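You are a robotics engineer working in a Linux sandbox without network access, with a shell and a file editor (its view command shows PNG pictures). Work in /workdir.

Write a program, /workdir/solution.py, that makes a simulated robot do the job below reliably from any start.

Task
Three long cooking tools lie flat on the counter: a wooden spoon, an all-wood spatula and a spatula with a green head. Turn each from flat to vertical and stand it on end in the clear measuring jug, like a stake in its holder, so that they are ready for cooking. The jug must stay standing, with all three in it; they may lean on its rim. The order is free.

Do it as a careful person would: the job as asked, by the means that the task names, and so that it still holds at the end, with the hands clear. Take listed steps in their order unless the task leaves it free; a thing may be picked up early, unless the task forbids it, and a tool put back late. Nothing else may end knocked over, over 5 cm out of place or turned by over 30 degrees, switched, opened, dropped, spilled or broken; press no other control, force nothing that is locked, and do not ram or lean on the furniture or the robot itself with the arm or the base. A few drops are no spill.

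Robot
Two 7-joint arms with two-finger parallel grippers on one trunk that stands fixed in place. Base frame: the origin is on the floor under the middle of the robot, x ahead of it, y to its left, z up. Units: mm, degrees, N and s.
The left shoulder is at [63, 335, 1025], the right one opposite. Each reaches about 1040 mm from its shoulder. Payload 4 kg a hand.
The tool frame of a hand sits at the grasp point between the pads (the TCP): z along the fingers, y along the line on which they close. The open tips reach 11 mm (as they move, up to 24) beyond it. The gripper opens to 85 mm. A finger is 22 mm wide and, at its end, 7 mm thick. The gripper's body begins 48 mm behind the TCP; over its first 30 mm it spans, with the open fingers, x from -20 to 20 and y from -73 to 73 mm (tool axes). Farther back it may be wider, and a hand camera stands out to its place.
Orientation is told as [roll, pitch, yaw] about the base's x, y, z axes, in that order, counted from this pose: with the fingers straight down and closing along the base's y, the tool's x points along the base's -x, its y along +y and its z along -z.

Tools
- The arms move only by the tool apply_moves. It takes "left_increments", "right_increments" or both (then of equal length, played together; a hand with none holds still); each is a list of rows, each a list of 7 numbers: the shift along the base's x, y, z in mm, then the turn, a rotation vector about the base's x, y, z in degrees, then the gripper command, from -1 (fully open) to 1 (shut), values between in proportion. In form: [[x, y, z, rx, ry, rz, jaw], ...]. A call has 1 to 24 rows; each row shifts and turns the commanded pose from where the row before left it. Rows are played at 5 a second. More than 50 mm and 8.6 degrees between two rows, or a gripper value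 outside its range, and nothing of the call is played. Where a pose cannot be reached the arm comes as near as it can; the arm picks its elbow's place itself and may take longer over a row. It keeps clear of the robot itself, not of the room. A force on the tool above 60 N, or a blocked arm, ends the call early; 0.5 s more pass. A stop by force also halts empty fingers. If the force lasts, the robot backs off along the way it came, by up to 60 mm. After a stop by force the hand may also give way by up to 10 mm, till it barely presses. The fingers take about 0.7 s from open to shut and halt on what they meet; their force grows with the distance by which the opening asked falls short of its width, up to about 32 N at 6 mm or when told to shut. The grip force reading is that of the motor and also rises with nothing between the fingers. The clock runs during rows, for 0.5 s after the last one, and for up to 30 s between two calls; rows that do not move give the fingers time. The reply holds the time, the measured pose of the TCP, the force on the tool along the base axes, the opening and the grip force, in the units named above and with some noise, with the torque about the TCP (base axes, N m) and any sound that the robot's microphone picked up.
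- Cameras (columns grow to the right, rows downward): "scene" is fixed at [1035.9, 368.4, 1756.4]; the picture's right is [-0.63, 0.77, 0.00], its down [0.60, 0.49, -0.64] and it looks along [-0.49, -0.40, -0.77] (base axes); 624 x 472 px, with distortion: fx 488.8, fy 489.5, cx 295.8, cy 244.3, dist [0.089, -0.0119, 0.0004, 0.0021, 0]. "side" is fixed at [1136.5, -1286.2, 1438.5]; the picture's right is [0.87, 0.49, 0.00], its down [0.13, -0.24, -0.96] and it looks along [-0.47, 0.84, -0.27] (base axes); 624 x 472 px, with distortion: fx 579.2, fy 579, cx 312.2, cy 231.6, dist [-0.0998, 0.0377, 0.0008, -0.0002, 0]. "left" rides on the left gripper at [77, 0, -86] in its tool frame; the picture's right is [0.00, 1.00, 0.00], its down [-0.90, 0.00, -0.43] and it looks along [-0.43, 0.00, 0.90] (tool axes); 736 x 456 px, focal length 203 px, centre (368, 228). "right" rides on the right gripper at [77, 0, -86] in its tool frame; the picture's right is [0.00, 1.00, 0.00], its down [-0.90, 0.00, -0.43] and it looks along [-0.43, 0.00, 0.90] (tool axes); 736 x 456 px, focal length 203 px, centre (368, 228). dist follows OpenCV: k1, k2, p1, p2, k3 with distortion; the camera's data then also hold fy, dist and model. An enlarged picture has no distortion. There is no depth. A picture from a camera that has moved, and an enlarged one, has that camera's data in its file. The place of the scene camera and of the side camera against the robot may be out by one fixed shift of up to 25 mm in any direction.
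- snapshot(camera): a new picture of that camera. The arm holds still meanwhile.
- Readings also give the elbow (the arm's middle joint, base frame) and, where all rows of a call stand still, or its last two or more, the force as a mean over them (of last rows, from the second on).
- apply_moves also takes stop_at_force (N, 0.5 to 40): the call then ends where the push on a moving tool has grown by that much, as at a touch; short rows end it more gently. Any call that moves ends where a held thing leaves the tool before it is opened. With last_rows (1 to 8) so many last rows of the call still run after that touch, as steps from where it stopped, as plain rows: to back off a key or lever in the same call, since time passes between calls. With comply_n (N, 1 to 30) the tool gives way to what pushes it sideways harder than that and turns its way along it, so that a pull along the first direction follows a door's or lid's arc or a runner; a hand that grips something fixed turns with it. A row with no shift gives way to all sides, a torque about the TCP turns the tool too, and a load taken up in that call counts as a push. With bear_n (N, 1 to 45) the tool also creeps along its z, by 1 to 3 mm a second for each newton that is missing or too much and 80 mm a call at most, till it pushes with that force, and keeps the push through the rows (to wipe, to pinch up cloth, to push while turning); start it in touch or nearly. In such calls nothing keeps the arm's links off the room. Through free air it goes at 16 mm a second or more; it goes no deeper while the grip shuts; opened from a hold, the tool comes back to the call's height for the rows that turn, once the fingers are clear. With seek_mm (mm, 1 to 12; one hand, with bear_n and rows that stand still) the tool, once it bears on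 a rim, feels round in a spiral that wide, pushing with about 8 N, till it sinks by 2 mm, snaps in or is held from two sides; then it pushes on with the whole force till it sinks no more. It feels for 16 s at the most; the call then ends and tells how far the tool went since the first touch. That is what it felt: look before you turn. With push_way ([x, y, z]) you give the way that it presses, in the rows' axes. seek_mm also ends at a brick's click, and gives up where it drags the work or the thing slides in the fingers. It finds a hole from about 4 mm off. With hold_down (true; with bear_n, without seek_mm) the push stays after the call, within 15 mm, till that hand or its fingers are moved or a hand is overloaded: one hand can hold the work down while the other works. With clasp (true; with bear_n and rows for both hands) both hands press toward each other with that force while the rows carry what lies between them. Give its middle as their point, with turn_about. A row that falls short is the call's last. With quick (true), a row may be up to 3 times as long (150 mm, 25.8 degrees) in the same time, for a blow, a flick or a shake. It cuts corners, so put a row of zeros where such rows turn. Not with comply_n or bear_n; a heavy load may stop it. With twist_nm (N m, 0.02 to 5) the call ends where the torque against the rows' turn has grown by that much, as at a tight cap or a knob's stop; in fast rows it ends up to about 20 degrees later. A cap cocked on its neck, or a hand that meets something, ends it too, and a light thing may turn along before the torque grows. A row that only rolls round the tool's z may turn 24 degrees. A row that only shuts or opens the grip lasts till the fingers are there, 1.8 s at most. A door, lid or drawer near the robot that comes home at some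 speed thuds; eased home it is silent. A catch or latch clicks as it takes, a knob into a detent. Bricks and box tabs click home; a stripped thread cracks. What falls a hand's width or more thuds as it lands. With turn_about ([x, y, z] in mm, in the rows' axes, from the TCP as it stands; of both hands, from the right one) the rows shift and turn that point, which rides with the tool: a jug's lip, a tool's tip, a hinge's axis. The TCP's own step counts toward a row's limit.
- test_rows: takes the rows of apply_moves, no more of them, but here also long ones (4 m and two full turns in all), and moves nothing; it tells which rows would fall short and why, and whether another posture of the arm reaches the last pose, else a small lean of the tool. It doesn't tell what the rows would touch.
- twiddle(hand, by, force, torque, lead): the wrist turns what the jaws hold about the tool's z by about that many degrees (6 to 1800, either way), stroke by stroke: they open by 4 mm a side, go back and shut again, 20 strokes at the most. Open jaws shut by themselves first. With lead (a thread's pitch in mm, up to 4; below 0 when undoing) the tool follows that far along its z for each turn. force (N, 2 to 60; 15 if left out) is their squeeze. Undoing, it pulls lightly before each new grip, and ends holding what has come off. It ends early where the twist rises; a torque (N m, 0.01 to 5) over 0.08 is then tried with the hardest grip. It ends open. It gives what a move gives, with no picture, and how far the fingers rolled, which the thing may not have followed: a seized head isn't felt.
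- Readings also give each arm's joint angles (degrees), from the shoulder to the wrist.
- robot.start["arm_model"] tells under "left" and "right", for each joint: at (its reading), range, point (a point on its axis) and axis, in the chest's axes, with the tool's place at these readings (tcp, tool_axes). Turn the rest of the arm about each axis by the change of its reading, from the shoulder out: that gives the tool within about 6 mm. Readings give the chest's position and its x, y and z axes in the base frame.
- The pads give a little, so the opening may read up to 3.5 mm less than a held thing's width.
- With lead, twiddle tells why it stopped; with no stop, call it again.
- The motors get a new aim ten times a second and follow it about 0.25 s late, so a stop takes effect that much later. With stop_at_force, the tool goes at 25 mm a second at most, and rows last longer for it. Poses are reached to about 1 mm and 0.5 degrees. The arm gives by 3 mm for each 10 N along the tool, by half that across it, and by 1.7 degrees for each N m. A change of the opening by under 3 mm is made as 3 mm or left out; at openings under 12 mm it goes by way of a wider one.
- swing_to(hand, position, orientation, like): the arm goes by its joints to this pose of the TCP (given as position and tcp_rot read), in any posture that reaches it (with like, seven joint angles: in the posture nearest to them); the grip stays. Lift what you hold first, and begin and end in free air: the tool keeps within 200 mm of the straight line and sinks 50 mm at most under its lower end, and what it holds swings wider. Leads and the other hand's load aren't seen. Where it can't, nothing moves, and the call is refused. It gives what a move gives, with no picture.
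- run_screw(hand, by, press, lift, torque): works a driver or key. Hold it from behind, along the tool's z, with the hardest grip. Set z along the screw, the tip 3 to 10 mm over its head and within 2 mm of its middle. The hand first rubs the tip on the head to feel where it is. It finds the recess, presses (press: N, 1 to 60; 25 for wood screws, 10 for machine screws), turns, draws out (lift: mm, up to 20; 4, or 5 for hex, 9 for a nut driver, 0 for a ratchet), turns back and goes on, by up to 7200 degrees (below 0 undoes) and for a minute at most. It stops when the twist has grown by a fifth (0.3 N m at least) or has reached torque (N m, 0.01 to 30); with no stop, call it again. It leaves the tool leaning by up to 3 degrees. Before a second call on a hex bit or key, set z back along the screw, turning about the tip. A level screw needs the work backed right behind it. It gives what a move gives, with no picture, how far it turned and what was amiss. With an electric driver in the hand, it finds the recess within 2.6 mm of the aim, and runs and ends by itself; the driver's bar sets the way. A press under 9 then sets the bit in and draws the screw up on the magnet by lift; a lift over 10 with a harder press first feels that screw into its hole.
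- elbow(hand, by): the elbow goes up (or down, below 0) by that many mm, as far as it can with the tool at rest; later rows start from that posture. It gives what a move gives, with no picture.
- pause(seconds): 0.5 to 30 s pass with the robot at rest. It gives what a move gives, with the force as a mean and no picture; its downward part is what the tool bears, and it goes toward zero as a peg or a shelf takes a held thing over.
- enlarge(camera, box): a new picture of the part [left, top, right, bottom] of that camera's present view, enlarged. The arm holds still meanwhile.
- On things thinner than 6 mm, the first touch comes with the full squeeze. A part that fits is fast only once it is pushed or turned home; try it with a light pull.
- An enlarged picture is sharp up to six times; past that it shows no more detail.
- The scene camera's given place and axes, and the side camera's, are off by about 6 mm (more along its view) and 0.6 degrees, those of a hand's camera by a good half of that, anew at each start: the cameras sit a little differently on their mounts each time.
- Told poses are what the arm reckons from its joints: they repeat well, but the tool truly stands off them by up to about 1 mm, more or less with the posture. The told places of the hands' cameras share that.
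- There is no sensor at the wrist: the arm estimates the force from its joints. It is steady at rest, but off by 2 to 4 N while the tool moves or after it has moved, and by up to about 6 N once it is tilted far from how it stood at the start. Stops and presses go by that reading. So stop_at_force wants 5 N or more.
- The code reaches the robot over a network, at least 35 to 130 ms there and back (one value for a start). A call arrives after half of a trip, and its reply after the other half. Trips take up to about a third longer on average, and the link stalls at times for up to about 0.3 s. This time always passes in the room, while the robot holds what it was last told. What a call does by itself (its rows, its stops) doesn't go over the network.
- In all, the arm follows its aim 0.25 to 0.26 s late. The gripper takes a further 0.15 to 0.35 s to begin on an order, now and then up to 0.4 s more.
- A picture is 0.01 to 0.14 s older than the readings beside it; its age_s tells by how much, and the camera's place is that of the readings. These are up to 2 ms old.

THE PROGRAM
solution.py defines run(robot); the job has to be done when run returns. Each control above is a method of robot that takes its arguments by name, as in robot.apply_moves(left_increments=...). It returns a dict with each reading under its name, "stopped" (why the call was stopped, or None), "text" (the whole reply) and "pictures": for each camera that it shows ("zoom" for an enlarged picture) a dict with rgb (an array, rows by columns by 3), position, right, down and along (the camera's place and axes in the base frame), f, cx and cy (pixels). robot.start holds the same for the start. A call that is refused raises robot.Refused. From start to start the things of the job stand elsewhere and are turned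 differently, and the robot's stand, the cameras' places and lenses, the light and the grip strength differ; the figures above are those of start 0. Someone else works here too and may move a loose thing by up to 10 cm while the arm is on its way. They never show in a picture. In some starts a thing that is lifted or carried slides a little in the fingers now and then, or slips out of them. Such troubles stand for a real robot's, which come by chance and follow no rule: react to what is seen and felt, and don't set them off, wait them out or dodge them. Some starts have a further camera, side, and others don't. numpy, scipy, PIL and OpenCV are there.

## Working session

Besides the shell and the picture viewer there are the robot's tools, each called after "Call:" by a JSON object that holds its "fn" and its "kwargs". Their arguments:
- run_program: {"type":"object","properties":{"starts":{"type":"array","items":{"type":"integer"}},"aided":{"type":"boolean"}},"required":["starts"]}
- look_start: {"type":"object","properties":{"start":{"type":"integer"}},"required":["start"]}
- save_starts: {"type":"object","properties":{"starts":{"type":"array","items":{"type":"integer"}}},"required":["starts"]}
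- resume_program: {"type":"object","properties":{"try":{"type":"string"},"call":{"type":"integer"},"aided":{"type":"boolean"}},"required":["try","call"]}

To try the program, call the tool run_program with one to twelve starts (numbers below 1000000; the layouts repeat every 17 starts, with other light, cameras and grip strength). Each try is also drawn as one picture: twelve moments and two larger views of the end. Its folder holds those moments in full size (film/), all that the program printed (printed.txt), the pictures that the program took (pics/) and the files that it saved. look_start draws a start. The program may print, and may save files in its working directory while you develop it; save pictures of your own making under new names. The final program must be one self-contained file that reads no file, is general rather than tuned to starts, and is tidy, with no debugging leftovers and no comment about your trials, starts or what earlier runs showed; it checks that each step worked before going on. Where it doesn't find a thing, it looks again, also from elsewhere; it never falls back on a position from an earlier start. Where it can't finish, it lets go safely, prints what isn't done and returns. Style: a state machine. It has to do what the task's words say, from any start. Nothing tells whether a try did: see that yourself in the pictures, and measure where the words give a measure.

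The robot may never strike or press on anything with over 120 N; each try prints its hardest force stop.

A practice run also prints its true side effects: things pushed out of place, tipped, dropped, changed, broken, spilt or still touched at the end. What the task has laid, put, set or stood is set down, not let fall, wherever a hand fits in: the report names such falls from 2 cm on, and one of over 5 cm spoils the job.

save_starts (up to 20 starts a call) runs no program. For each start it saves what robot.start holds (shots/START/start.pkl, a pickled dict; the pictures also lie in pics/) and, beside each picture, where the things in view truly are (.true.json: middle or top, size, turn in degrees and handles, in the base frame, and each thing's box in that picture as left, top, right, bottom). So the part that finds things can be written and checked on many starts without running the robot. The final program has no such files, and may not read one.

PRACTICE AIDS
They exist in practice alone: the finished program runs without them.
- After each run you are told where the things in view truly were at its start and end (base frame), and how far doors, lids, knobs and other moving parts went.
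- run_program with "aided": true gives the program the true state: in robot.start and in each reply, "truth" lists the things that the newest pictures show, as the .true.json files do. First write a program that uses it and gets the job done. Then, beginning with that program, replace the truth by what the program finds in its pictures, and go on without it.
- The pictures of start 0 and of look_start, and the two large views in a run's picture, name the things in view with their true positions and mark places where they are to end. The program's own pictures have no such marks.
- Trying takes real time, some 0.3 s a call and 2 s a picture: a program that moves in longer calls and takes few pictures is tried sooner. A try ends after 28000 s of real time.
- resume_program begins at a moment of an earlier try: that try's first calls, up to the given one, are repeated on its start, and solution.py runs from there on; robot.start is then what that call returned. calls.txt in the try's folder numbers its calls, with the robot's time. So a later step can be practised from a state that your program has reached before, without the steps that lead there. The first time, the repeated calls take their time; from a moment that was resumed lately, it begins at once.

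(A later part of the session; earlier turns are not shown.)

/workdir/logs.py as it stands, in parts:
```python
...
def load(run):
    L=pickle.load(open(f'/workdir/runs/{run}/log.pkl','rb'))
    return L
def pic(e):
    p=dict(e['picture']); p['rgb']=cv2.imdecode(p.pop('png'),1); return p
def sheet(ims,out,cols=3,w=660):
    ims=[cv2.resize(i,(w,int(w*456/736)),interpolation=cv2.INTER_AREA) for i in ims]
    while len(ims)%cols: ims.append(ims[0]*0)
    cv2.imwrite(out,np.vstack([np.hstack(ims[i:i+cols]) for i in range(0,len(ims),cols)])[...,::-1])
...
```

```bash
cd /workdir; cat src/f_machine.py; cat x_truth.py x_log.py logs.py
```

```text
# ----------------------------------------------------------------------------- the state machine

LOOKOUTS = (                # for each hand: the place of its lens, its azimuth and its pitch
    {"left": ((500, 170, 1370), -5, 65), "right": ((500, -150, 1370), 5, 65)},
    {"left": ((560, 360, 1350), -45, 60), "right": ((560, -330, 1350), 45, 60)},
    {"left": ((400, 120, 1290), 0, 50), "right": ((400, -200, 1290), 0, 50)},
)
MOST_SETBACKS, MOST_TRIES = 8, 12
TOUCH, BUMP = 6.0, 10.0     # N


class Machine:
    """Each state is a method that does one step, checks it and returns the next state."""

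    def __init__(self, robot):
        self.body, self.room = Body(robot), Room()
        self.job = self.origin = None
        self.setbacks = self.tries = 0

    def run(self):
        state = self.survey
        while state:
            try:
                state = state()
            except Setback as setback:
                print(f"Setback in {state.__name__}: {setback}")
                self.setbacks += 1
                state = self.recover if self.setbacks <= MOST_SETBACKS else self.report

    # The states.

    def survey(self):
        """Find the jug and the tools, from other places too if one is missing."""
        body, room = self.body, self.room
        for lookout in LOOKOUTS:
            self.go_to_lookout(lookout)
            views = [body.look(side, WORKTOP) for side in SIDES] + [body.look("scene")]
            jug = find_jug(views)
            if jug:
                room.jug = jug
                room.poses, room.stood = find_tools(views, jug, room.poses)
                if len(room.poses) == len(TOOLS):
                    break
        if not room.jug or not room.poses:
            raise Setback("the jug or the tools were not found")
        if room.front is None:
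            room.mark_out()
        return self.choose

    def choose(self):
        """Decide on the next tool, the hand and the hold for it, and its place in the jug."""
        room, arms = self.room, self.body.arms
        waiting = [tool for tool in TOOLS if tool in room.poses and tool not in room.stood]
        if not waiting:
            return self.withdraw
        self.tries += 1
        if self.tries > MOST_TRIES:
            return self.report
        self.job = next_job(room, arms, waiting)
        return self.approach

    def approach(self):
        """Post the other hand where it can watch, and bring the open hand over the tool."""
        body, room, job = self.body, self.room, self.job
        arm, watcher = body.arms[job.side], OTHER[job.side]
        self.origin = room.poses[job.tool]
        hover = self.posture_over(self.origin, HOVER)
        goal = shifted(job.goal, room.jug.centre if job.into_jug else 0)
        over = self.posture_over(goal, RISE if job.into_jug else HOVER, hover)
        self.stage = stage_for(room, arm, job, over) if job.into_jug else over
        low = arm.settle(over[None], (goal @ np.linalg.inv(job.grip))[None])[0][0]
        busy = arm.body(np.array([hover, (hover + self.stage) / 2, self.stage, over, low]), PICK_OPENING, job.load)
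        staged = arm.forward(self.stage[None])[0][0] @ job.grip
        targets = carry_points(np.array([staged, goal, shifted(goal, UP * RISE)]), 0.7 * job.tool.ends).reshape(-1, 3)
        screens = busy[2:4, FINGER_SPHERES:-len(job.load)].reshape(-1, 4)
        self.travel(watcher, post_for(room, body.arms[watcher], body.posture(watcher), targets,
                                      azimuth_of(goal[:3, 2]), np.vstack([*busy, body.spheres(job.side)]), screens))
        body.set_jaws(job.side, 2 * job.tool.section(job.tool.holds[0])[0] + 21)
        self.travel(job.side, hover)
        return self.grasp

    def grasp(self):
        """Sink the fingers round the handle till they feel the worktop, look once more, and shut."""
        body, job = self.body, self.job
        if self.see_lying() > 25:
            return self.choose
        self.carry_way = self.way(job.side, self.stage, job.load)
        hold = self.origin @ np.linalg.inv(job.grip)
        aside = hold[:3, 1] * np.sign(hold[1, 1])
        for offset in (0, 7, -7):
            if self.feel_worktop(shifted(hold, offset * aside)) < 4:
                break
        if self.see_lying() > 6:
            body.move_by(job.side, UP * HOVER)
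            return self.grasp
        job.grip = squared(np.linalg.inv(body.pose(job.side)) @ self.origin)
        body.set_jaws(job.side, 0)
        if not 7 < body.opening(job.side) < 22:
            width = body.opening(job.side)
            body.set_jaws(job.side, PICK_OPENING)
            raise Setback(f"the fingers shut to {width:.0f} mm, which is no handle")
        return self.carry

    def carry(self):
        """Lift the tool and take it to the jug, turning it head down on the way."""
        self.body.move_by(self.job.side, UP * HOVER, stride=15)
        self.body.follow(self.job.side, self.carry_way)
        if not self.job.into_jug:
            self.origin = self.job.goal
            return self.lay_down
        return self.aim

    def aim(self):
        """See how the tool hangs in the fingers and where the jug is, and bring the one over the other."""
        body, room, job = self.body, self.room, self.job
        self.see_hanging()
        self.see_jug()
        slots = slots_for(job.tool)
        costs = slot_costs(room, body.arms[job.side], job.tool, job.grip) + length(turn_between(slots, job.goal)) / 10
        if np.isinf(costs.min()):
            raise Setback("no way into the jug with this hold")
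        job.goal = slots[costs.argmin()]
        self.travel(job.side, self.posture_over(shifted(job.goal, room.jug.centre), RISE, body.posture(job.side)),
                    job.load)
        return self.insert

    def insert(self):
        """Lower the tool into the jug, looking on the way, till it stands on the floor."""
        body, room, job = self.body, self.room, self.job
        for height in (RISE - 70, 25):
            self.see_hanging()
            if self.see_jug() > 20:
                body.slide(job.side, self.hand_at(RISE, place(body.pose(job.side))))
                return self.aim
            body.slide(job.side, self.hand_at(self.foot_height()), stride=8)
            if body.slide(job.side, self.hand_at(height), feel=BUMP):
                raise Setback("the tool met something on its way down")
        if not body.slide(job.side, self.hand_at(-20), stride=2, feel=TOUCH):
            raise Setback("the tool did not meet the floor of the jug")
        return self.release

    def release(self):
        """Let go, draw back, and see that the tool stands in the jug."""
        body, room, job = self.body, self.room, self.job
        room.poses[job.tool] = body.pose(job.side) @ job.grip
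        room.stood.append(job.tool)
        body.set_jaws(job.side, PICK_OPENING)
        body.move_by(job.side, np.maximum(-75 * body.pose(job.side)[:3, 2], (-75, -75, 0)), stride=15)
        self.see_jug()
        views = [body.look(side, room.jug.box(310)) for side in SIDES]
        for tool in room.stood:
            pose = find_standing(tool, views, room.jug, room.poses[tool])
            if pose is None:
                raise Setback(f"the {tool.name} is not seen standing")
            room.poses[tool] = pose
        return self.choose

    def lay_down(self):
        """Set the held tool flat on the worktop and let go."""
        body, job = self.body, self.job
        hold = self.origin @ np.linalg.inv(job.grip)
        self.travel(job.side, self.posture_over(self.origin, HOVER, body.posture(job.side)), job.load)
        body.slide(job.side, shifted(hold, UP * 15), stride=15)
        body.slide(job.side, shifted(hold, UP * -4), stride=2, feel=TOUCH)
        body.set_jaws(job.side, PICK_OPENING)
        body.move_by(job.side, UP * HOVER)
        return self.survey

    def recover(self):
        """Get the hands out of whatever they are in, and lay down a tool that is still held."""
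        body, job = self.body, self.job
        if job is None:
            return self.survey
        self.room.failed.append(job)
        if body.holds(job.side):
            body.move_by(job.side, UP * np.clip(RISE - self.foot_height(), 0, RISE))
            return self.lay_down
        body.set_jaws(job.side, PICK_OPENING)
        body.move_by(job.side, UP * np.clip(COUNTER + HOVER + 20 - place(body.pose(job.side))[2], 0, HOVER))
        return self.survey

    def withdraw(self):
        """Take the hands away and look the result over."""
        self.survey()
        return self.choose if set(self.room.poses) - set(self.room.stood) else self.report

    def report(self):
        missing = [tool.name for tool in TOOLS if tool not in self.room.stood]
        print("Not standing in the jug: " + ", ".join(missing) if missing else "All three tools stand in the jug.")

    # Moving.

    def way(self, side, goal, load=None):
        body, room = self.body, self.room
        others = np.vstack([body.spheres(OTHER[side]), room.tool_spheres(room.stood)])
        return route(room, body.arms[side], body.posture(side), goal, body.opening(side), others, load)

    def travel(self, side, goal, load=None):
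        self.body.follow(side, self.way(side, goal, load))

    def feel_worktop(self, hold):
        """Sink the open fingers till they touch and ease off; tell how far over the hold they then are."""
        body, side = self.body, self.job.side
        body.slide(side, shifted(hold, UP * 40))
        if (body.slide(side, shifted(hold, UP * 20), feel=BUMP)
                or body.slide(side, shifted(hold, UP * -9), stride=2, feel=TOUCH)):
            body.move_by(side, UP * 2)
        else:
            body.slide(side, hold)
        return place(body.pose(side))[2] - place(hold)[2]

    def go_to_lookout(self, lookout):
        body, room = self.body, self.room
        for side in sorted(SIDES, key=lambda s: place(body.pose(s))[1] * np.sign(body.arms[s].shoulder[1])):
            lens, azimuth, pitch = lookout[side]
            hand = looking(np.array([lens], float), np.array([azimuth]), np.array([pitch]))
            body.set_jaws(side, JAW_OPEN if side != getattr(self.job, "side", None) else body.asked[side])
            (posture,), (cost,) = reach(room, body.arms[side], hand, 0, room.tool_spheres(room.stood))
            if np.isfinite(cost):
                self.travel(side, posture)

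    def posture_over(self, pose, rise, near=None):
        """The posture in which the job's hand would hold its tool this far over a pose."""
        room, job = self.room, self.job
        (posture,), (cost,) = reach(room, self.body.arms[job.side], (pose @ np.linalg.inv(job.grip))[None], rise,
                                    room.tool_spheres(room.stood), near)
        if np.isinf(cost):
            raise Setback("the hand cannot get there")
        return posture

    def hand_at(self, height, over=None):
        """The hand's pose that holds the tool this high over its slot, or over another place."""
        hand = shifted(self.job.goal, self.room.jug.centre + UP * height) @ np.linalg.inv(self.job.grip)
        if over is not None:
            hand[:2, 3] = over[:2]
        return hand

    def foot_height(self):
        return place(self.body.pose(self.job.side) @ self.job.grip)[2] - JUG_FLOOR

    # Looking.

    def see_lying(self):
        """Look at the job's tool from the working hand; tell how far its handle is from where it was."""
        job, before = self.job, self.origin
        near = carry_points(before, grid((-30, job.tool.size + 40), (-60, 60), (0,)))
        pose = find_lying(job.tool, [self.body.look(job.side, near)], before)
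        if pose is None:
            raise Setback(f"the {job.tool.name} is not where it was")
        self.origin = self.room.poses[job.tool] = pose
        handle = np.array([(job.tool.neck, 0, 0), (job.tool.holds[0], 0, 0)])
        return length(carry_points(pose, handle) - carry_points(before, handle)).max()

    def see_hanging(self):
        body, job = self.body, self.job
        hand = body.pose(job.side)
        near = carry_points(hand @ job.grip, grid((-30, job.tool.size + 20), (-40, 40), (-70, 70)))
        grip = find_held(job.tool, body.look(OTHER[job.side], near), hand, job.grip)
        if grip is None:
            raise Setback(f"the {job.tool.name} is not seen in the hand")
        job.grip = grip

    def see_jug(self):
        """Look at the jug from the watching hand; tell how far it is from where it was."""
        room = self.room
        jug = find_jug([self.body.look(OTHER[self.job.side], room.jug.box(160))], room.jug)
        if jug is None:
            raise Setback("the jug is not where it was")
        shift = jug.centre - room.jug.centre
        room.jug = jug
        room.poses.update({tool: shifted(room.poses[tool], shift) for tool in room.stood})
        return length(shift)


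def run(robot):
    warnings.filterwarnings("ignore", "Gimbal lock")
    Machine(robot).run()


# ---- dev: truth instead of vision
WORKTOP=grid((430,1000),(-330,380),(COUNTER,))
class View:
    def __init__(self,p,s): pass
def true_axis(tool):
    t=TRUTH[NAMES[tool.name]]; c=np.array(t['centre']); h=np.array(t['handles'][0])
    if t['foot_top_z'][1]-t['foot_top_z'][0]<25:
        u=-heading(t['yaw']); c[2]=max(921,h[2]-1)
    else: u=unit(h-c)
    return c-u*tool.size/2,u
def find_jug(views,near=None):
    j=TRUTH.get('measuring jug_top'); return j and Jug(np.array(j['top']),j['yaw'])
def find_lying(tool,views,near):
    tip,u=true_axis(tool); return lying(tip,azimuth_of(u))
def find_standing(tool,views,jug,near):
    tip,u=true_axis(tool)
    if u[2]<0.6: return None
    z=near[:3,2] if near is not None else np.array([1.,0,0]); z=unit(z-u*(z@u)); return pose_of(axes_from(u,z),tip)
def find_tools(views,jug,poses):
    out={}; stood=[]
    for tool in TOOLS:
        if NAMES[tool.name] not in TRUTH: continue
        tip,u=true_axis(tool)
        if tip[2]<850: continue
        if abs(u[2])>0.6: out[tool]=find_standing(tool,views,jug,poses.get(tool)); stood.append(tool)
        else: out[tool]=find_lying(tool,views,None)
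    return out,stood
def find_held(tool,view,hand,grip):
    t=TRUTH[NAMES[tool.name]]; c=carry_points(np.linalg.inv(hand),np.array([t['centre']]))[0]
    h=carry_points(np.linalg.inv(hand),np.array(t['handles']))[0]
    pivot=np.array([0,0,19.]); u=unit((pivot-c)*(1,0,1)); a=np.degrees(np.arctan2(-u[2],u[0]))
    g=pose_of(turn([0,a,0]),c*(1,0,1)-u*tool.size/2)
    note('   held',tool.name,'a',round(a,1),'was',np.degrees(np.arctan2(-grip[2,0],grip[0,0])).round(1),'tip',place(g),'was',place(grip),'c',c,'h',h)
    return g


# ---- dev: logging
import pickle, time
np.set_printoptions(precision=0, suppress=True, linewidth=170)
NAMES={'green spatula':'silicone spatula','wooden spatula':'wooden spatula','wooden spoon':'wooden spoon'}
TRUTH={}; LOG=[]; STATE=['']; TRACE=open('trace.txt','w')
def note(*a): print(*a,file=TRACE,flush=True)
def absorb(r):
    for t in r.get('truth') or []: TRUTH[t['name']+('_top' if 'top' in t else '')]=t
_order=Body.order
def order(self,control,**kw):
    r=_order(self,control,**kw); absorb(r)
    if control in('snapshot','enlarge'):
        p=dict(list(r['pictures'].values())[0]); rgb=p.pop('rgb'); p['png']=cv2.imencode('.png',rgb)[1]
        m=MACHINE[0]
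        LOG.append(dict(state=STATE[0],camera=kw['camera'],picture=p,truth=dict(TRUTH),fresh=[t['name'] for t in r.get('truth') or []],
            hands={s:self.pose(s) for s in SIDES},postures={s:self.posture(s) for s in SIDES},openings={s:self.opening(s) for s in SIDES},
            job=m.job and dict(tool=m.job.tool.name,side=m.job.side,grip=m.job.grip.copy(),goal=m.job.goal.copy()),
            poses={t.name:q.copy() for t,q in m.room.poses.items()},stood=[t.name for t in m.room.stood],jug=m.room.jug and (m.room.jug.centre.copy(),m.room.jug.handle),caller=__import__('sys')._getframe(2).f_code.co_name))
        note('      pic',len(LOG)-1,kw)
    else:
        s=kw.get('hand') or [k for k in SIDES if k+'_increments' in kw][0]
        note('     ',control,s,r['time_s'],place(self.pose(s)),self.posture(s),'off',np.abs(self.posture(s)-kw['like']).max().round() if 'like' in kw else len(kw[s+'_increments']),'F',r[s+'_force'],'w',r[s+'_gripper_width'],r['stopped'] or '',r.get('heard') or '')
    return r
Body.order=order
MACHINE=[]
def traced(name):
    f=getattr(Machine,name)
    def g(self):
        STATE[0]=name; note(name.upper(),self.body.readings['time_s'])
        try: r=f(self)
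        except Setback as e: note('  SETBACK',e); raise
        if name=='choose' and self.job and r==self.approach:
            j=self.job; a=np.degrees(np.arctan2(-j.grip[2,0],j.grip[0,0]))
            t=f"{j.tool.name} {j.side} a={a:.0f} g={np.linalg.inv(j.grip)[0,3]:.0f} facing={azimuth_of(j.goal[:3,2]):.0f} lean={azimuth_of(j.goal[:3,0]):.0f} cost={j.cost:.1f} {'' if j.into_jug else 'TURN'}"
            note('  ',t); print(t)
        return r
    g.__name__=name; setattr(Machine,name,g)
for _n in 'survey choose approach grasp carry aim insert release lay_down recover withdraw report'.split(): traced(_n)
def run(robot):
    warnings.filterwarnings("ignore", "Gimbal lock")
    absorb(robot.start); m=Machine(robot); MACHINE.append(m)
    try: m.run()
    finally:
        pickle.dump(LOG,open('log.pkl','wb')); print('t',m.body.readings['time_s'])
import pickle,cv2,numpy as np,sys
def load(run):
    L=pickle.load(open(f'/workdir/runs/{run}/log.pkl','rb'))
    return L
def pic(e):
    p=dict(e['picture']); p['rgb']=cv2.imdecode(p.pop('png'),1); return p
def sheet(ims,out,cols=3,w=660):
    ims=[cv2.resize(i,(w,int(w*456/736)),interpolation=cv2.INTER_AREA) for i in ims]
    while len(ims)%cols: ims.append(ims[0]*0)
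    cv2.imwrite(out,np.vstack([np.hstack(ims[i:i+cols]) for i in range(0,len(ims),cols)])[...,::-1])
if __name__=='__main__':
    ims=[]
    for a in sys.argv[1:]:
        run,ns=a.split(':'); L=load(run)
        for n in map(int,ns.split(',')):
            im=pic(L[n])['rgb'].copy(); cv2.putText(im,f"{run} #{n} {L[n]['state']} {L[n]['caller']}",(5,20),0,.6,(255,255,0),1); ims.append(im)
    sheet(ims,'/tmp/s.png')
```

```bash
cd /workdir; cat mock.py summ.py; python - <<'E'
from logs import *
L=load('009_start19')
for i,e in enumerate(L): print(i,e['state'],e['caller'],e['camera'],e['job'] and e['job']['tool'],round(e['picture']['f']),e['fresh'])
print(L[0]['truth'])
print({k:(v if k!='png' else 0) for k,v in L[2]['picture'].items()})
E
```

```text
"""kinematic mock of the robot for logic/planning checks"""
import sys,os,pickle,time,warnings,io,contextlib
os.environ['OMP_NUM_THREADS']='1'; os.environ['OPENBLAS_NUM_THREADS']='1'
import glob
os.makedirs('/tmp/mock%d'%os.getpid(),exist_ok=True)
src=''.join(open(f).read() for f in sorted(glob.glob('/workdir/src/*.py')))+open('/workdir/x_truth.py').read()+open('/workdir/x_log.py').read()
sys.path.insert(0,'/workdir'); os.chdir('/workdir')
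from summ import truth as truth_of
STARTS={s:(pickle.load(open(f'shots/{s}/start.pkl','rb')),truth_of(s)) for s in range(17)}
os.chdir('/tmp/mock%d'%os.getpid())
exec(compile(src,'solution','exec'))
class Mock:
    class Refused(Exception): pass
    def __init__(s,n,seed=None):
        st,d=STARTS[n]; s.arms={k:Arm(st,k) for k in SIDES}; s.q={k:np.array(st[k+'_joint angles']) for k in SIDES}
        s.w={k:85. for k in SIDES}; s.t=0; s.held=None; s.poses={}
        for tool in TOOLS:
            t=d[NAMES[tool.name]]; c=np.array(t['centre']); c[2]=921
            s.poses[tool]=lying(c+heading(t['yaw'])*tool.size/2,t['yaw']+180)
        j=d['measuring jug_top']; s.jug=np.array(j['top']); s.yaw=j['yaw']; s.start=dict(st); s.start['truth']=s.truth()
        s.rng=np.random.default_rng(seed); s.trouble=seed is not None; s.maxz=0
    def hand(s,k): return s.arms[k].forward(s.q[k][None])[0][0]
    def truth(s):
        if s.held: s.poses[s.held[0]]=s.hand(s.held[1])@s.held[2]
        o=[dict(name='measuring jug',top=list(s.jug),yaw=s.yaw)]
        for tool,p in s.poses.items():
            a,c,h,e=carry_points(p,np.outer((0,tool.size/2,tool.size/2+55,tool.size),(1,0,0)))
            o.append(dict(name=NAMES[tool.name],centre=list(c),handles=[list(h)],yaw=azimuth_of(-p[:3,0]),foot_top_z=[min(a[2],e[2]),max(a[2],e[2])]))
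        return o
    def reply(s,stopped=None):
        r=dict(stopped=stopped,time_s=round(s.t,1),truth=s.truth())
        for k in SIDES:
            p=s.hand(k); r[k+'_position']=place(p); r[k+'_tcp_rot']=Rotation.from_matrix(p[:3,:3]@FINGERS_DOWN).as_euler('xyz',degrees=True)
            r[k+'_joint angles']=s.q[k]; r[k+'_gripper_width']=s.w[k]; r[k+'_force']=[0,0,0]
        return r
    def free(s,tool,pose):
        R=Room(); R.jug=Jug(s.jug,s.yaw); R.poses=s.poses; R.back=s.back
        sp=spheres_at(pose,tool.spheres)
        return R.gaps(sp,R.tool_spheres(set(TOOLS)-{tool})).min()>3 and sp[:,1].min()>s.stove+10 and sp[:,0].mean()>s.front+50
    def disturb(s,tool,far=100,ang=30):
        for _ in range(300):
            p=s.poses[tool]; c=place(p)+p[:3,0]*tool.size/2+heading(s.rng.uniform(0,360))*s.rng.uniform(far*.4,far); c[2]=921
            az=azimuth_of(p[:3,0])+s.rng.uniform(-ang,ang); q=lying(c-heading(az)*tool.size/2,az)
            if s.free(tool,q): s.poses[tool]=q; return True
    def swing_to(s,hand,position,orientation,like):
        s.t+=.8+np.abs(like-s.q[hand]).max()/20; s.q[hand]=np.array(like); m=MACHINE[-1]
        s.back,s.front,s.stove=m.room.back,m.room.front,m.room.stove
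        if s.trouble and STATE[0]=='approach' and hand==m.job.side and s.rng.random()<.1: s.disturb(m.job.tool); note('  DISTURBED')
        if s.trouble and s.held and s.rng.random()<.06:
            s.truth(); tool=s.held[0]
            if s.disturb(tool,150,180): s.held=None; s.w[hand]=0; return s.reply('the held thing left the tool')
        return s.reply()
    def apply_moves(s,stop_at_force=None,**kw):
        (name,rows),=kw.items(); k=name.split('_')[0]; p=s.hand(k); s.t+=.6
        for r in rows:
            p=pose_of(turn(r[3:6])@p[:3,:3],place(p)+r[:3]); s.t+=max(.2,length(np.array(r[:3]))/25 if stop_at_force else 0)
            s.q[k]=s.arms[k].settle(s.q[k][None],p[None])[0][0]; w=(1-r[6])/2*85
            if w==0 and s.w[k]>30:
                s.w[k]=0
                for tool,q in s.poses.items():
                    g=np.linalg.inv(p)@q; x=np.linalg.inv(g)[:3,3]
                    if abs(x[1])<15 and 60<x[0]<tool.size and abs(x[2])<30: g[1,3]=0; s.held=(tool,k,g); s.w[k]=12.5
            elif w>0:
                if s.held and s.held[1]==k: s.truth(); s.held=None
                s.w[k]=w
            low=carry_points(p,np.array([(11,0,24),(-11,0,24.)]))[:,2].min()
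            if stop_at_force and r[2]<0 and (low<913 or (s.held and s.held[1]==k and place(p@s.held[2])[2]<917)): return s.reply('the force on the tool changed by as much as was asked')
        return s.reply()
    def snapshot(s,camera): return dict(stopped=None,truth=s.truth(),pictures={camera:dict(rgb=np.zeros((2,2,3),np.uint8))})
    def enlarge(s,camera,box): return s.snapshot('zoom')
if __name__=='__main__':
    for a in sys.argv[1:]:
        n,*seed=map(int,a.split(':')); t0=time.time(); MACHINE.clear(); TRUTH.clear(); LOG.clear(); print('==',a); note('=========',a)
        run(Mock(n,*seed)); print('cpu',round(time.time()-t0))
    print(os.getcwd())
import pickle,json,glob,sys,numpy as np
from PIL import Image
def truth(s):
    d={}
    for f in sorted(glob.glob(f'shots/{s}/pics/*.true.json')):
        for t in json.load(open(f))['things']:
            k=t['name']+('_top' if 'top' in t else '')
            d.setdefault(k,t)
    return d
if __name__=='__main__':
  for s in map(int,sys.argv[1:]):
    st=pickle.load(open(f'shots/{s}/start.pkl','rb'))
    d=truth(s)
    print('==',s,st['left_position'],st['right_position'],st['chest position'],list(st['pictures']),st['pictures']['scene']['position'],st['pictures']['scene']['f'])
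    for k,t in d.items():
        if 'knob' in k and k!='oven knob': continue
        print('   ',k,t.get('centre',t.get('top')),t.get('size'),t.get('yaw'),t.get('foot_top_z'),t.get('handles'))
0 survey survey left None 340 ['wooden spoon', 'measuring jug', 'wooden spatula', 'silicone spatula']
1 survey survey right None 342 ['wooden spoon', 'measuring jug', 'wooden spatula', 'silicone spatula']
2 survey survey scene None 414 ['wooden spoon', 'measuring jug', 'wooden spatula', 'silicone spatula']
3 grasp see_lying right wooden spatula 295 ['wooden spoon', 'measuring jug', 'wooden spatula', 'silicone spatula', 'olive oil bottle', 'canola oil bottle', 'oil pourer', 'oil pourer', 'measuring jug', 'paper towel roll', 'paper towel holder', 'utensil drawer', 'burner grate', 'burner grate']
4 grasp see_lying right wooden spatula 259 ['wooden spoon', 'measuring jug', 'wooden spatula', 'silicone spatula', 'olive oil bottle', 'canola oil bottle', 'utensil drawer', 'measuring jug', 'oil pourer', 'paper towel holder', 'oil pourer', 'paper towel roll', 'burner grate', 'burner grate', 'rear left burner knob']
5 aim see_hanging left wooden spatula 352 ['wooden spoon', 'measuring jug', 'wooden spatula', 'silicone spatula', 'oil pourer', 'oil pourer', 'measuring jug', 'paper towel roll', 'olive oil bottle', 'canola oil bottle', 'paper towel holder']
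6 aim see_jug left wooden spatula 747 ['wooden spoon', 'measuring jug', 'wooden spatula', 'silicone spatula', 'oil pourer', 'oil pourer', 'measuring jug', 'paper towel roll', 'olive oil bottle', 'canola oil bottle', 'paper towel holder']
7 insert see_hanging left wooden spatula 363 ['wooden spoon', 'measuring jug', 'wooden spatula', 'silicone spatula', 'paper towel roll', 'oil pourer', 'measuring jug', 'paper towel holder', 'oil pourer', 'olive oil bottle']
8 insert see_jug left wooden spatula 747 ['wooden spoon', 'measuring jug', 'wooden spatula', 'silicone spatula', 'paper towel roll', 'oil pourer', 'measuring jug', 'paper towel holder', 'oil pourer', 'olive oil bottle']
9 insert see_hanging left wooden spatula 372 ['wooden spoon', 'measuring jug', 'wooden spatula', 'silicone spatula', 'measuring jug', 'paper towel roll', 'oil pourer', 'paper towel holder', 'olive oil bottle', 'oil pourer', 'paper napkin', 'canola oil bottle']
10 insert see_jug left wooden spatula 747 ['wooden spoon', 'measuring jug', 'wooden spatula', 'silicone spatula', 'measuring jug', 'paper towel roll', 'oil pourer', 'paper towel holder', 'olive oil bottle', 'oil pourer', 'paper napkin', 'canola oil bottle']
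11 release see_jug left wooden spatula 747 ['wooden spoon', 'measuring jug', 'wooden spatula', 'silicone spatula', 'measuring jug', 'paper towel roll', 'paper towel holder', 'oil pourer', 'olive oil bottle', 'oil pourer', 'paper napkin', 'canola oil bottle', 'utensil drawer']
12 release release left wooden spatula 475 ['wooden spoon', 'measuring jug', 'wooden spatula', 'silicone spatula', 'measuring jug', 'paper towel roll', 'paper towel holder', 'oil pourer', 'olive oil bottle', 'oil pourer', 'paper napkin', 'canola oil bottle', 'utensil drawer']
13 release release right wooden spatula 229 ['wooden spoon', 'measuring jug', 'wooden spatula', 'silicone spatula', 'measuring jug', 'paper towel roll', 'paper towel holder', 'oil pourer', 'olive oil bottle', 'oil pourer', 'paper napkin', 'canola oil bottle', 'utensil drawer']
14 grasp see_lying left green spatula 370 ['wooden spoon', 'measuring jug', 'wooden spatula', 'silicone spatula', 'measuring jug', 'utensil drawer', 'olive oil bottle', 'rear left burner knob', 'oil pourer', 'paper towel holder', 'paper towel roll', 'canola oil bottle', 'oil pourer', 'front left burner knob', 'burner grate']
15 grasp see_lying left green spatula 286 ['wooden spoon', 'measuring jug', 'wooden spatula', 'silicone spatula', 'utensil drawer', 'measuring jug', 'olive oil bottle', 'rear left burner knob', 'paper towel holder', 'canola oil bottle', 'paper towel roll', 'oil pourer', 'front left burner knob', 'burner grate', 'oil pourer']
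16 aim see_hanging right green spatula 387 ['wooden spoon', 'measuring jug', 'wooden spatula', 'silicone spatula', 'oil pourer', 'oil pourer', 'rear left burner knob', 'measuring jug', 'paper towel roll', 'olive oil bottle', 'front left burner knob', 'burner grate', 'canola oil bottle', 'utensil drawer', 'paper towel holder']
17 aim see_jug right green spatula 857 ['wooden spoon', 'measuring jug', 'wooden spatula', 'silicone spatula', 'oil pourer', 'oil pourer', 'rear left burner knob', 'measuring jug', 'paper towel roll', 'olive oil bottle', 'front left burner knob', 'burner grate', 'canola oil bottle', 'utensil drawer', 'paper towel holder']
18 insert see_hanging right green spatula 463 ['wooden spoon', 'measuring jug', 'wooden spatula', 'silicone spatula', 'measuring jug', 'rear left burner knob', 'oil pourer', 'paper towel roll', 'front left burner knob', 'burner grate', 'oil pourer', 'olive oil bottle', 'utensil drawer', 'paper towel holder', 'canola oil bottle']
19 insert see_jug right green spatula 857 ['wooden spoon', 'measuring jug', 'wooden spatula', 'silicone spatula', 'measuring jug', 'rear left burner knob', 'oil pourer', 'paper towel roll', 'front left burner knob', 'burner grate', 'oil pourer', 'olive oil bottle', 'utensil drawer', 'paper towel holder', 'canola oil bottle']
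20 insert see_hanging right green spatula 412 ['wooden spoon', 'measuring jug', 'wooden spatula', 'silicone spatula', 'measuring jug', 'oil pourer', 'paper towel roll', 'rear left burner knob', 'paper towel holder', 'olive oil bottle', 'oil pourer', 'front left burner knob', 'burner grate', 'utensil drawer', 'canola oil bottle']
21 insert see_jug right green spatula 857 ['wooden spoon', 'measuring jug', 'wooden spatula', 'silicone spatula', 'measuring jug', 'paper towel roll', 'oil pourer', 'rear left burner knob', 'paper towel holder', 'olive oil bottle', 'oil pourer', 'front left burner knob', 'burner grate', 'utensil drawer', 'canola oil bottle']
22 release see_jug right green spatula 849 ['wooden spoon', 'measuring jug', 'wooden spatula', 'silicone spatula', 'measuring jug', 'rear left burner knob', 'paper towel roll', 'oil pourer', 'paper towel holder', 'olive oil bottle', 'utensil drawer', 'front left burner knob', 'burner grate', 'oil pourer', 'canola oil bottle']
23 release release left green spatula 298 ['wooden spoon', 'measuring jug', 'wooden spatula', 'silicone spatula', 'measuring jug', 'rear left burner knob', 'paper towel roll', 'oil pourer', 'paper towel holder', 'olive oil bottle', 'utensil drawer', 'front left burner knob', 'burner grate', 'oil pourer', 'canola oil bottle']
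24 release release right green spatula 487 ['wooden spoon', 'measuring jug', 'wooden spatula', 'silicone spatula', 'measuring jug', 'rear left burner knob', 'paper towel roll', 'oil pourer', 'paper towel holder', 'olive oil bottle', 'utensil drawer', 'front left burner knob', 'burner grate', 'oil pourer', 'canola oil bottle']
25 grasp see_lying right wooden spoon 351 ['wooden spoon', 'measuring jug', 'wooden spatula', 'silicone spatula', 'rear left burner knob', 'burner grate', 'canola oil bottle', 'olive oil bottle', 'front left burner knob', 'oil pourer', 'oil pourer', 'utensil drawer', 'burner grate', 'measuring jug']
26 grasp see_lying right wooden spoon 288 ['wooden spoon', 'measuring jug', 'wooden spatula', 'silicone spatula', 'rear left burner knob', 'burner grate', 'front left burner knob', 'utensil drawer', 'canola oil bottle', 'olive oil bottle', 'burner grate', 'measuring jug', 'oil pourer', 'oil pourer']
27 aim see_hanging left wooden spoon 449 ['wooden spoon', 'measuring jug', 'wooden spatula', 'silicone spatula', 'oil pourer', 'oil pourer', 'olive oil bottle', 'paper towel roll', 'canola oil bottle', 'measuring jug']
28 aim see_jug left wooden spoon 865 ['wooden spoon', 'measuring jug', 'wooden spatula', 'silicone spatula', 'oil pourer', 'oil pourer', 'olive oil bottle', 'paper towel roll', 'canola oil bottle', 'measuring jug']
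29 insert see_hanging left wooden spoon 415 ['wooden spoon', 'measuring jug', 'wooden spatula', 'silicone spatula', 'oil pourer', 'oil pourer', 'paper towel roll', 'measuring jug', 'olive oil bottle', 'paper towel holder', 'canola oil bottle']
30 insert see_jug left wooden spoon 865 ['wooden spoon', 'measuring jug', 'wooden spatula', 'silicone spatula', 'oil pourer', 'oil pourer', 'paper towel roll', 'measuring jug', 'olive oil bottle', 'paper towel holder', 'canola oil bottle']
31 insert see_hanging left wooden spoon 475 ['wooden spoon', 'measuring jug', 'wooden spatula', 'silicone spatula', 'oil pourer', 'paper towel roll', 'measuring jug', 'oil pourer', 'olive oil bottle', 'paper towel holder', 'canola oil bottle']
32 insert see_jug left wooden spoon 865 ['wooden spoon', 'measuring jug', 'wooden spatula', 'silicone spatula', 'oil pourer', 'paper towel roll', 'measuring jug', 'oil pourer', 'olive oil bottle', 'paper towel holder', 'canola oil bottle']
33 release see_jug left wooden spoon 865 ['wooden spoon', 'measuring jug', 'wooden spatula', 'silicone spatula', 'oil pourer', 'measuring jug', 'olive oil bottle', 'paper towel roll', 'oil pourer', 'canola oil bottle', 'paper towel holder', 'utensil drawer']
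34 release release left wooden spoon 558 ['wooden spoon', 'measuring jug', 'wooden spatula', 'silicone spatula', 'oil pourer', 'measuring jug', 'olive oil bottle', 'paper towel roll', 'oil pourer', 'canola oil bottle', 'paper towel holder', 'utensil drawer']
35 release release right wooden spoon 324 ['wooden spoon', 'measuring jug', 'wooden spatula', 'silicone spatula', 'oil pourer', 'measuring jug', 'olive oil bottle', 'paper towel roll', 'oil pourer', 'canola oil bottle', 'paper towel holder', 'utensil drawer']
36 survey survey left wooden spoon 339 ['wooden spoon', 'measuring jug', 'wooden spatula', 'silicone spatula']
37 survey survey right wooden spoon 342 ['wooden spoon', 'measuring jug', 'wooden spatula', 'silicone spatula']
38 survey survey scene wooden spoon 414 ['wooden spoon', 'measuring jug', 'wooden spatula', 'silicone spatula']
{'wooden spoon': {'name': 'wooden spoon', 'centre': [710.0, -200.0, 923.0], 'size': [299.0, 48.0, 16.0], 'yaw': 0.0, 'tilt': 0, 'foot_top_z': [915.0, 931.0], 'handles': [[651.0, -200.0, 921.0]]}, 'measuring jug_top': {'name': 'measuring jug', 'top': [820.0, 160.0, 919.0], 'size': [72.0, 72.0], 'yaw': 0.0}, 'wooden spatula': {'name': 'wooden spatula', 'centre': [690.0, -116.0, 921.0], 'size': [297.0, 57.0, 11.0], 'yaw': 176.0, 'tilt': 0, 'foot_top_z': [915.0, 926.0], 'handles': [[751.0, -120.0, 921.0]]}, 'silicone spatula': {'name': 'silicone spatula', 'centre': [663.0, 127.0, 921.0], 'size': [266.0, 54.0, 13.0], 'yaw': 76.0, 'tilt': 0, 'foot_top_z': [915.0, 928.0], 'handles': [[651.0, 80.0, 922.0]]}, 'oven knob': {'name': 'oven knob', 'centre': [455.0, -615.0, 837.0], 'handles': [[446.0, -615.0, 840.0]], 'moves': 'turns', 'axis': [-0.95, 0.0, 0.32], 'pivot': [465.0, -615.0, 834.0], 'now': 0.0, 'shut_open': [0.0, 270.0]}, 'front left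 burner knob': {'name': 'front left burner knob', 'centre': [455.0, -465.0, 837.0], 'handles': [[446.0, -465.0, 840.0]], 'moves': 'turns', 'axis': [-0.95, 0.0, 0.32], 'pivot': [465.0, -465.0, 834.0], 'now': 0.0, 'shut_open': [0.0, 180.0]}, 'burner grate': {'name': 'burner grate', 'centre': [616.0, -518.0, 931.0], 'size': [194.0, 218.0, 27.0], 'yaw': -9.0, 'tilt': 0, 'foot_top_z': [918.0, 945.0]}, 'rear left burner knob': {'name': 'rear left burner knob', 'centre': [455.0, -385.0, 837.0], 'handles': [[446.0, -385.0, 840.0]], 'moves': 'turns', 'axis': [-0.95, 0.0, 0.32], 'pivot': [465.0, -385.0, 834.0], 'now': 0.0, 'shut_open': [0.0, 180.0]}, 'front right burner knob': {'name': 'front right burner knob', 'centre': [455.0, -815.0, 837.0], 'handles': [[446.0, -815.0, 840.0]], 'moves': 'turns', 'axis': [-0.95, 0.0, 0.32], 'pivot': [465.0, -815.0, 834.0], 'now': 0.0, 'shut_open': [0.0, 180.0]}}
{'position': array([ 882.1,  410.5, 1750.4]), 'right': array([-0.8093,  0.5874,  0.    ]), 'down': array([ 0.4658,  0.6418, -0.6092]), 'along': array([-0.3578, -0.493 , -0.793 ]), 'f': 414.2, 'cx': 295.8, 'cy': 244.3, 'fy': 414.8, 'dist': array([ 0.089 , -0.0119,  0.0004,  0.0021,  0.    ]), 'model': 'radial', 'age_s': 0.079, 'png': 0}
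```

```bash
cd /workdir; python logs.py 009_start19:0,1,2,3,4,5,6,7,8,9,10,11,12,13,14
```

```text
(no output)
```

View /tmp/s.png

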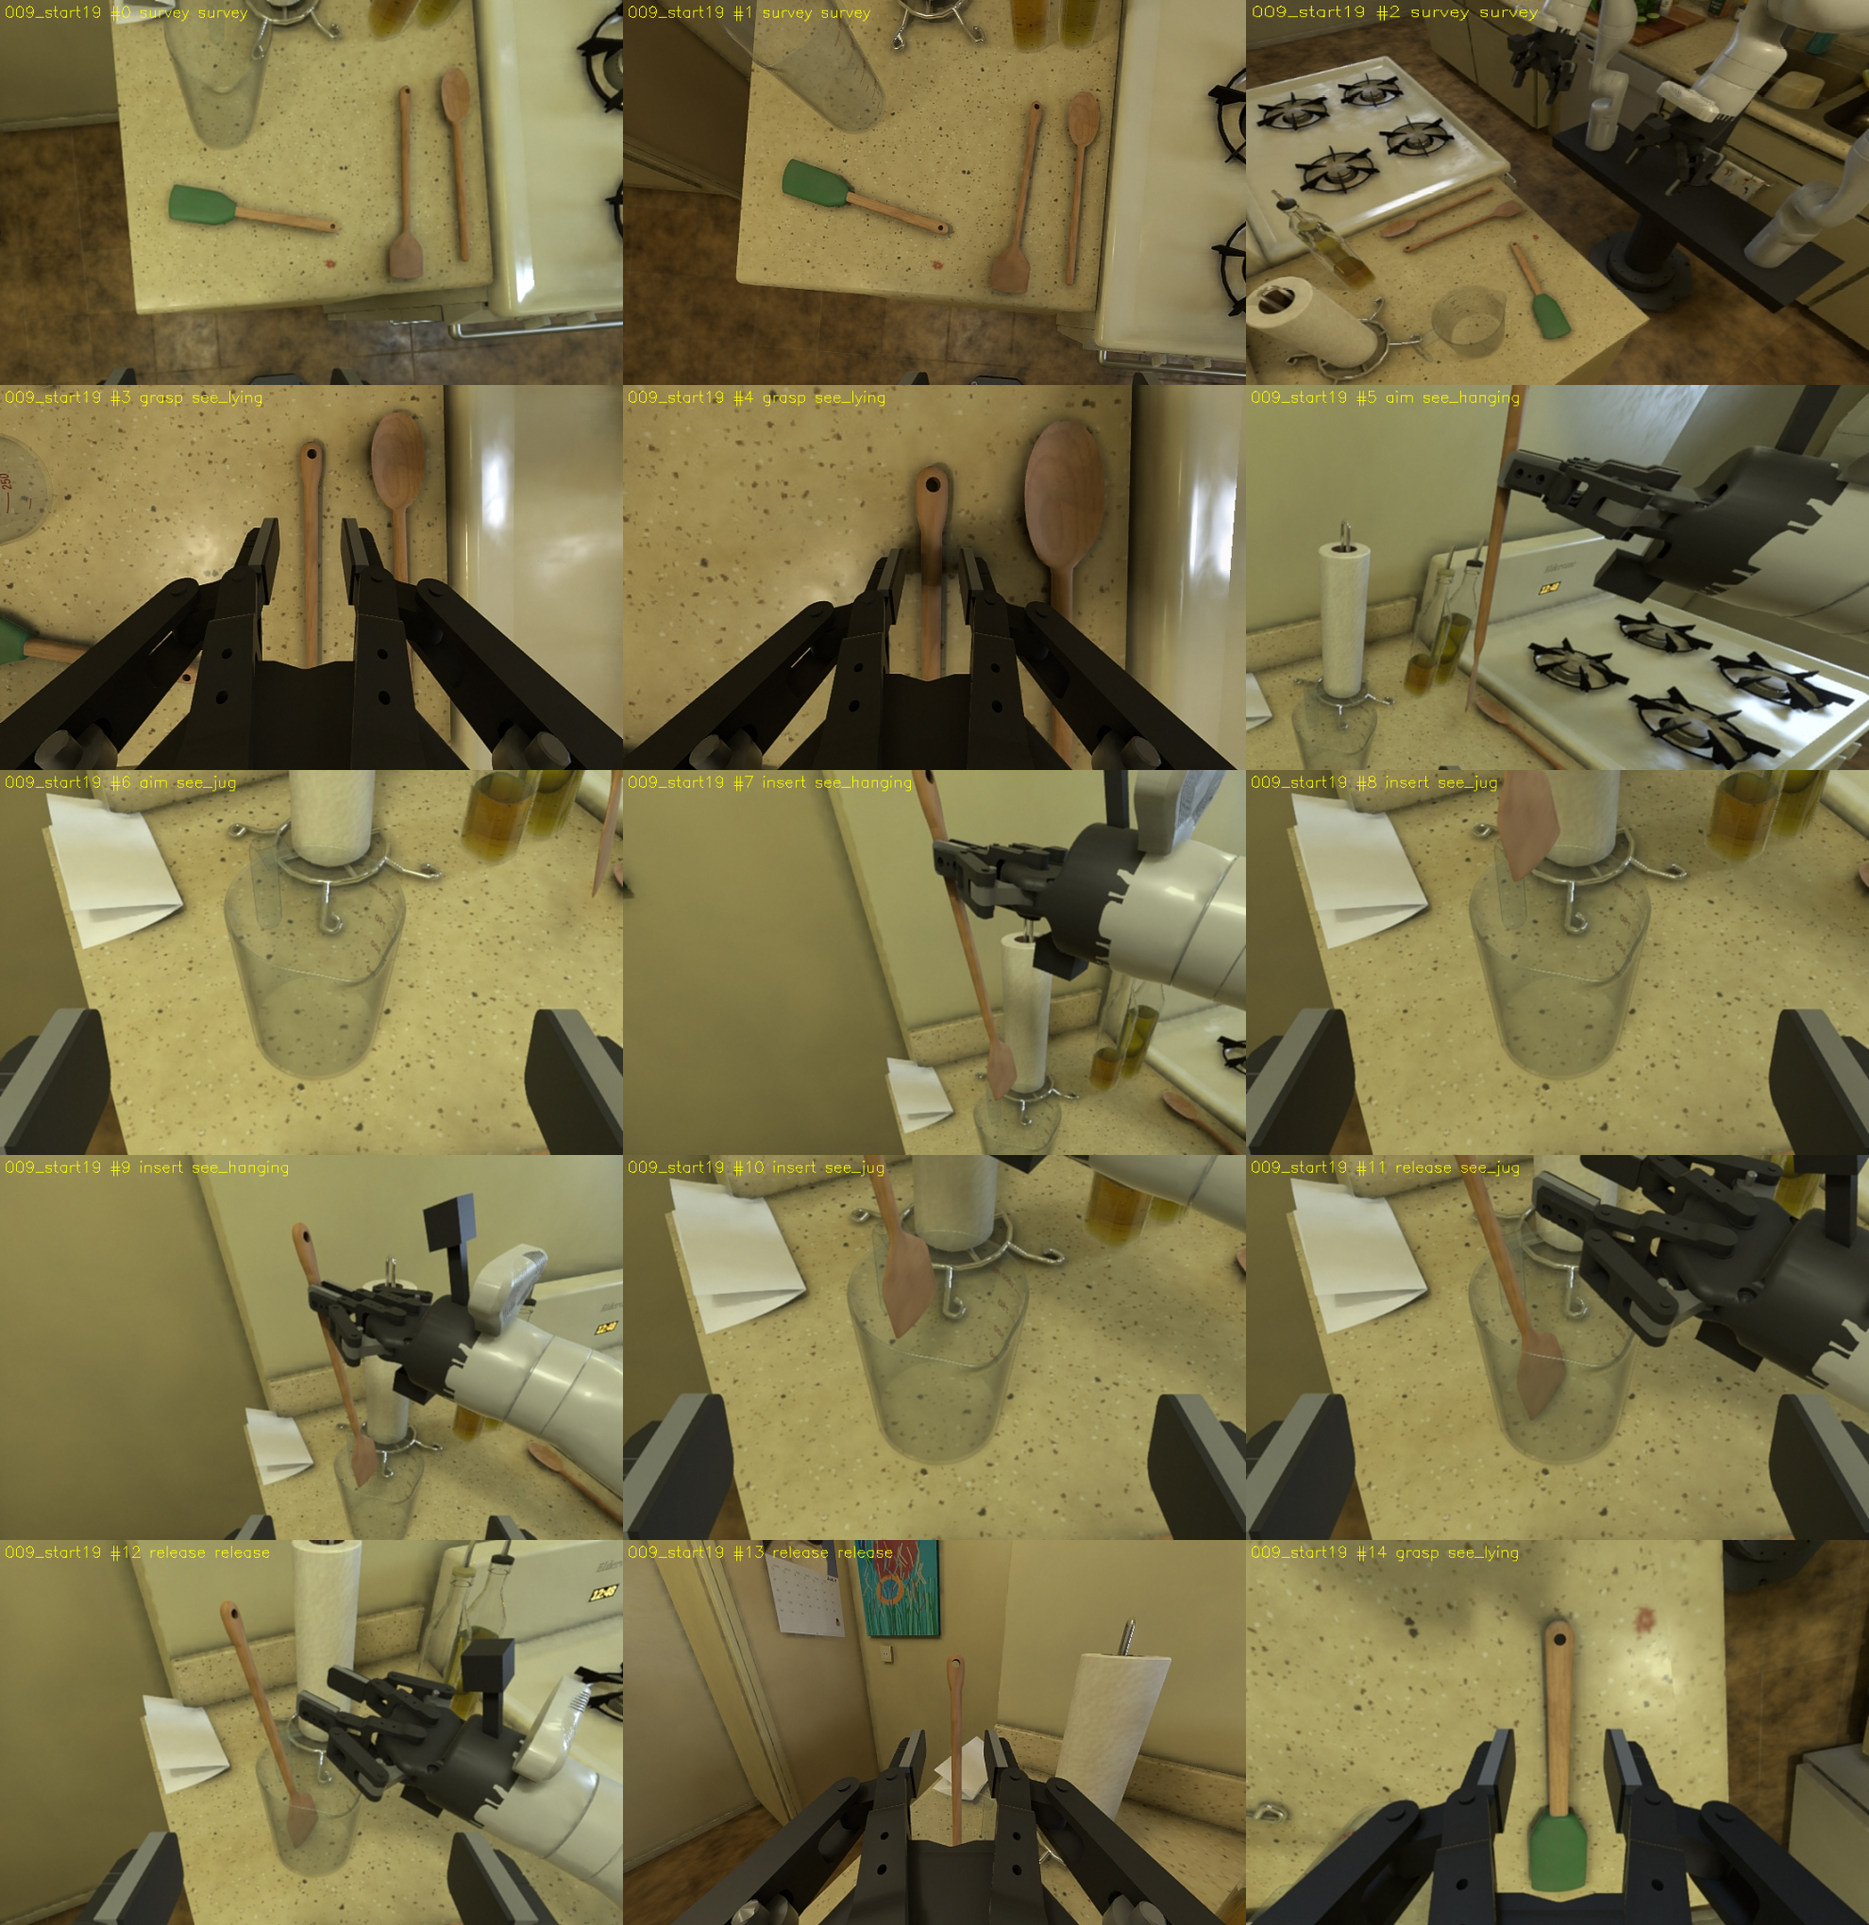

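```bash
cd /workdir; cat > feat.py <<'E'
from logs import *
ims=[]
def norm(a,k): return np.repeat(np.clip(128+k*(a-np.median(a)),0,255).astype(np.uint8)[...,None],3,2)
for a in sys.argv[1:]:
    run,ns=a.split(':'); L=load(run)
    for n in map(int,ns.split(',')):
        im=pic(L[n])['rgb']; f=np.log(cv2.GaussianBlur(im.astype(np.float32),(0,0),0.8)+8)
        R,G,B=np.moveaxis(f,2,0)
        ims+=[im,norm(R-G,350),norm(B-(R+G)/2,700),norm(G,400)]
sheet(ims,'/tmp/s.png',cols=4,w=490)
E
python feat.py 009_start19:0,1,2 009_start20:0,1 009_start21:0
```

```text
(no output)
```

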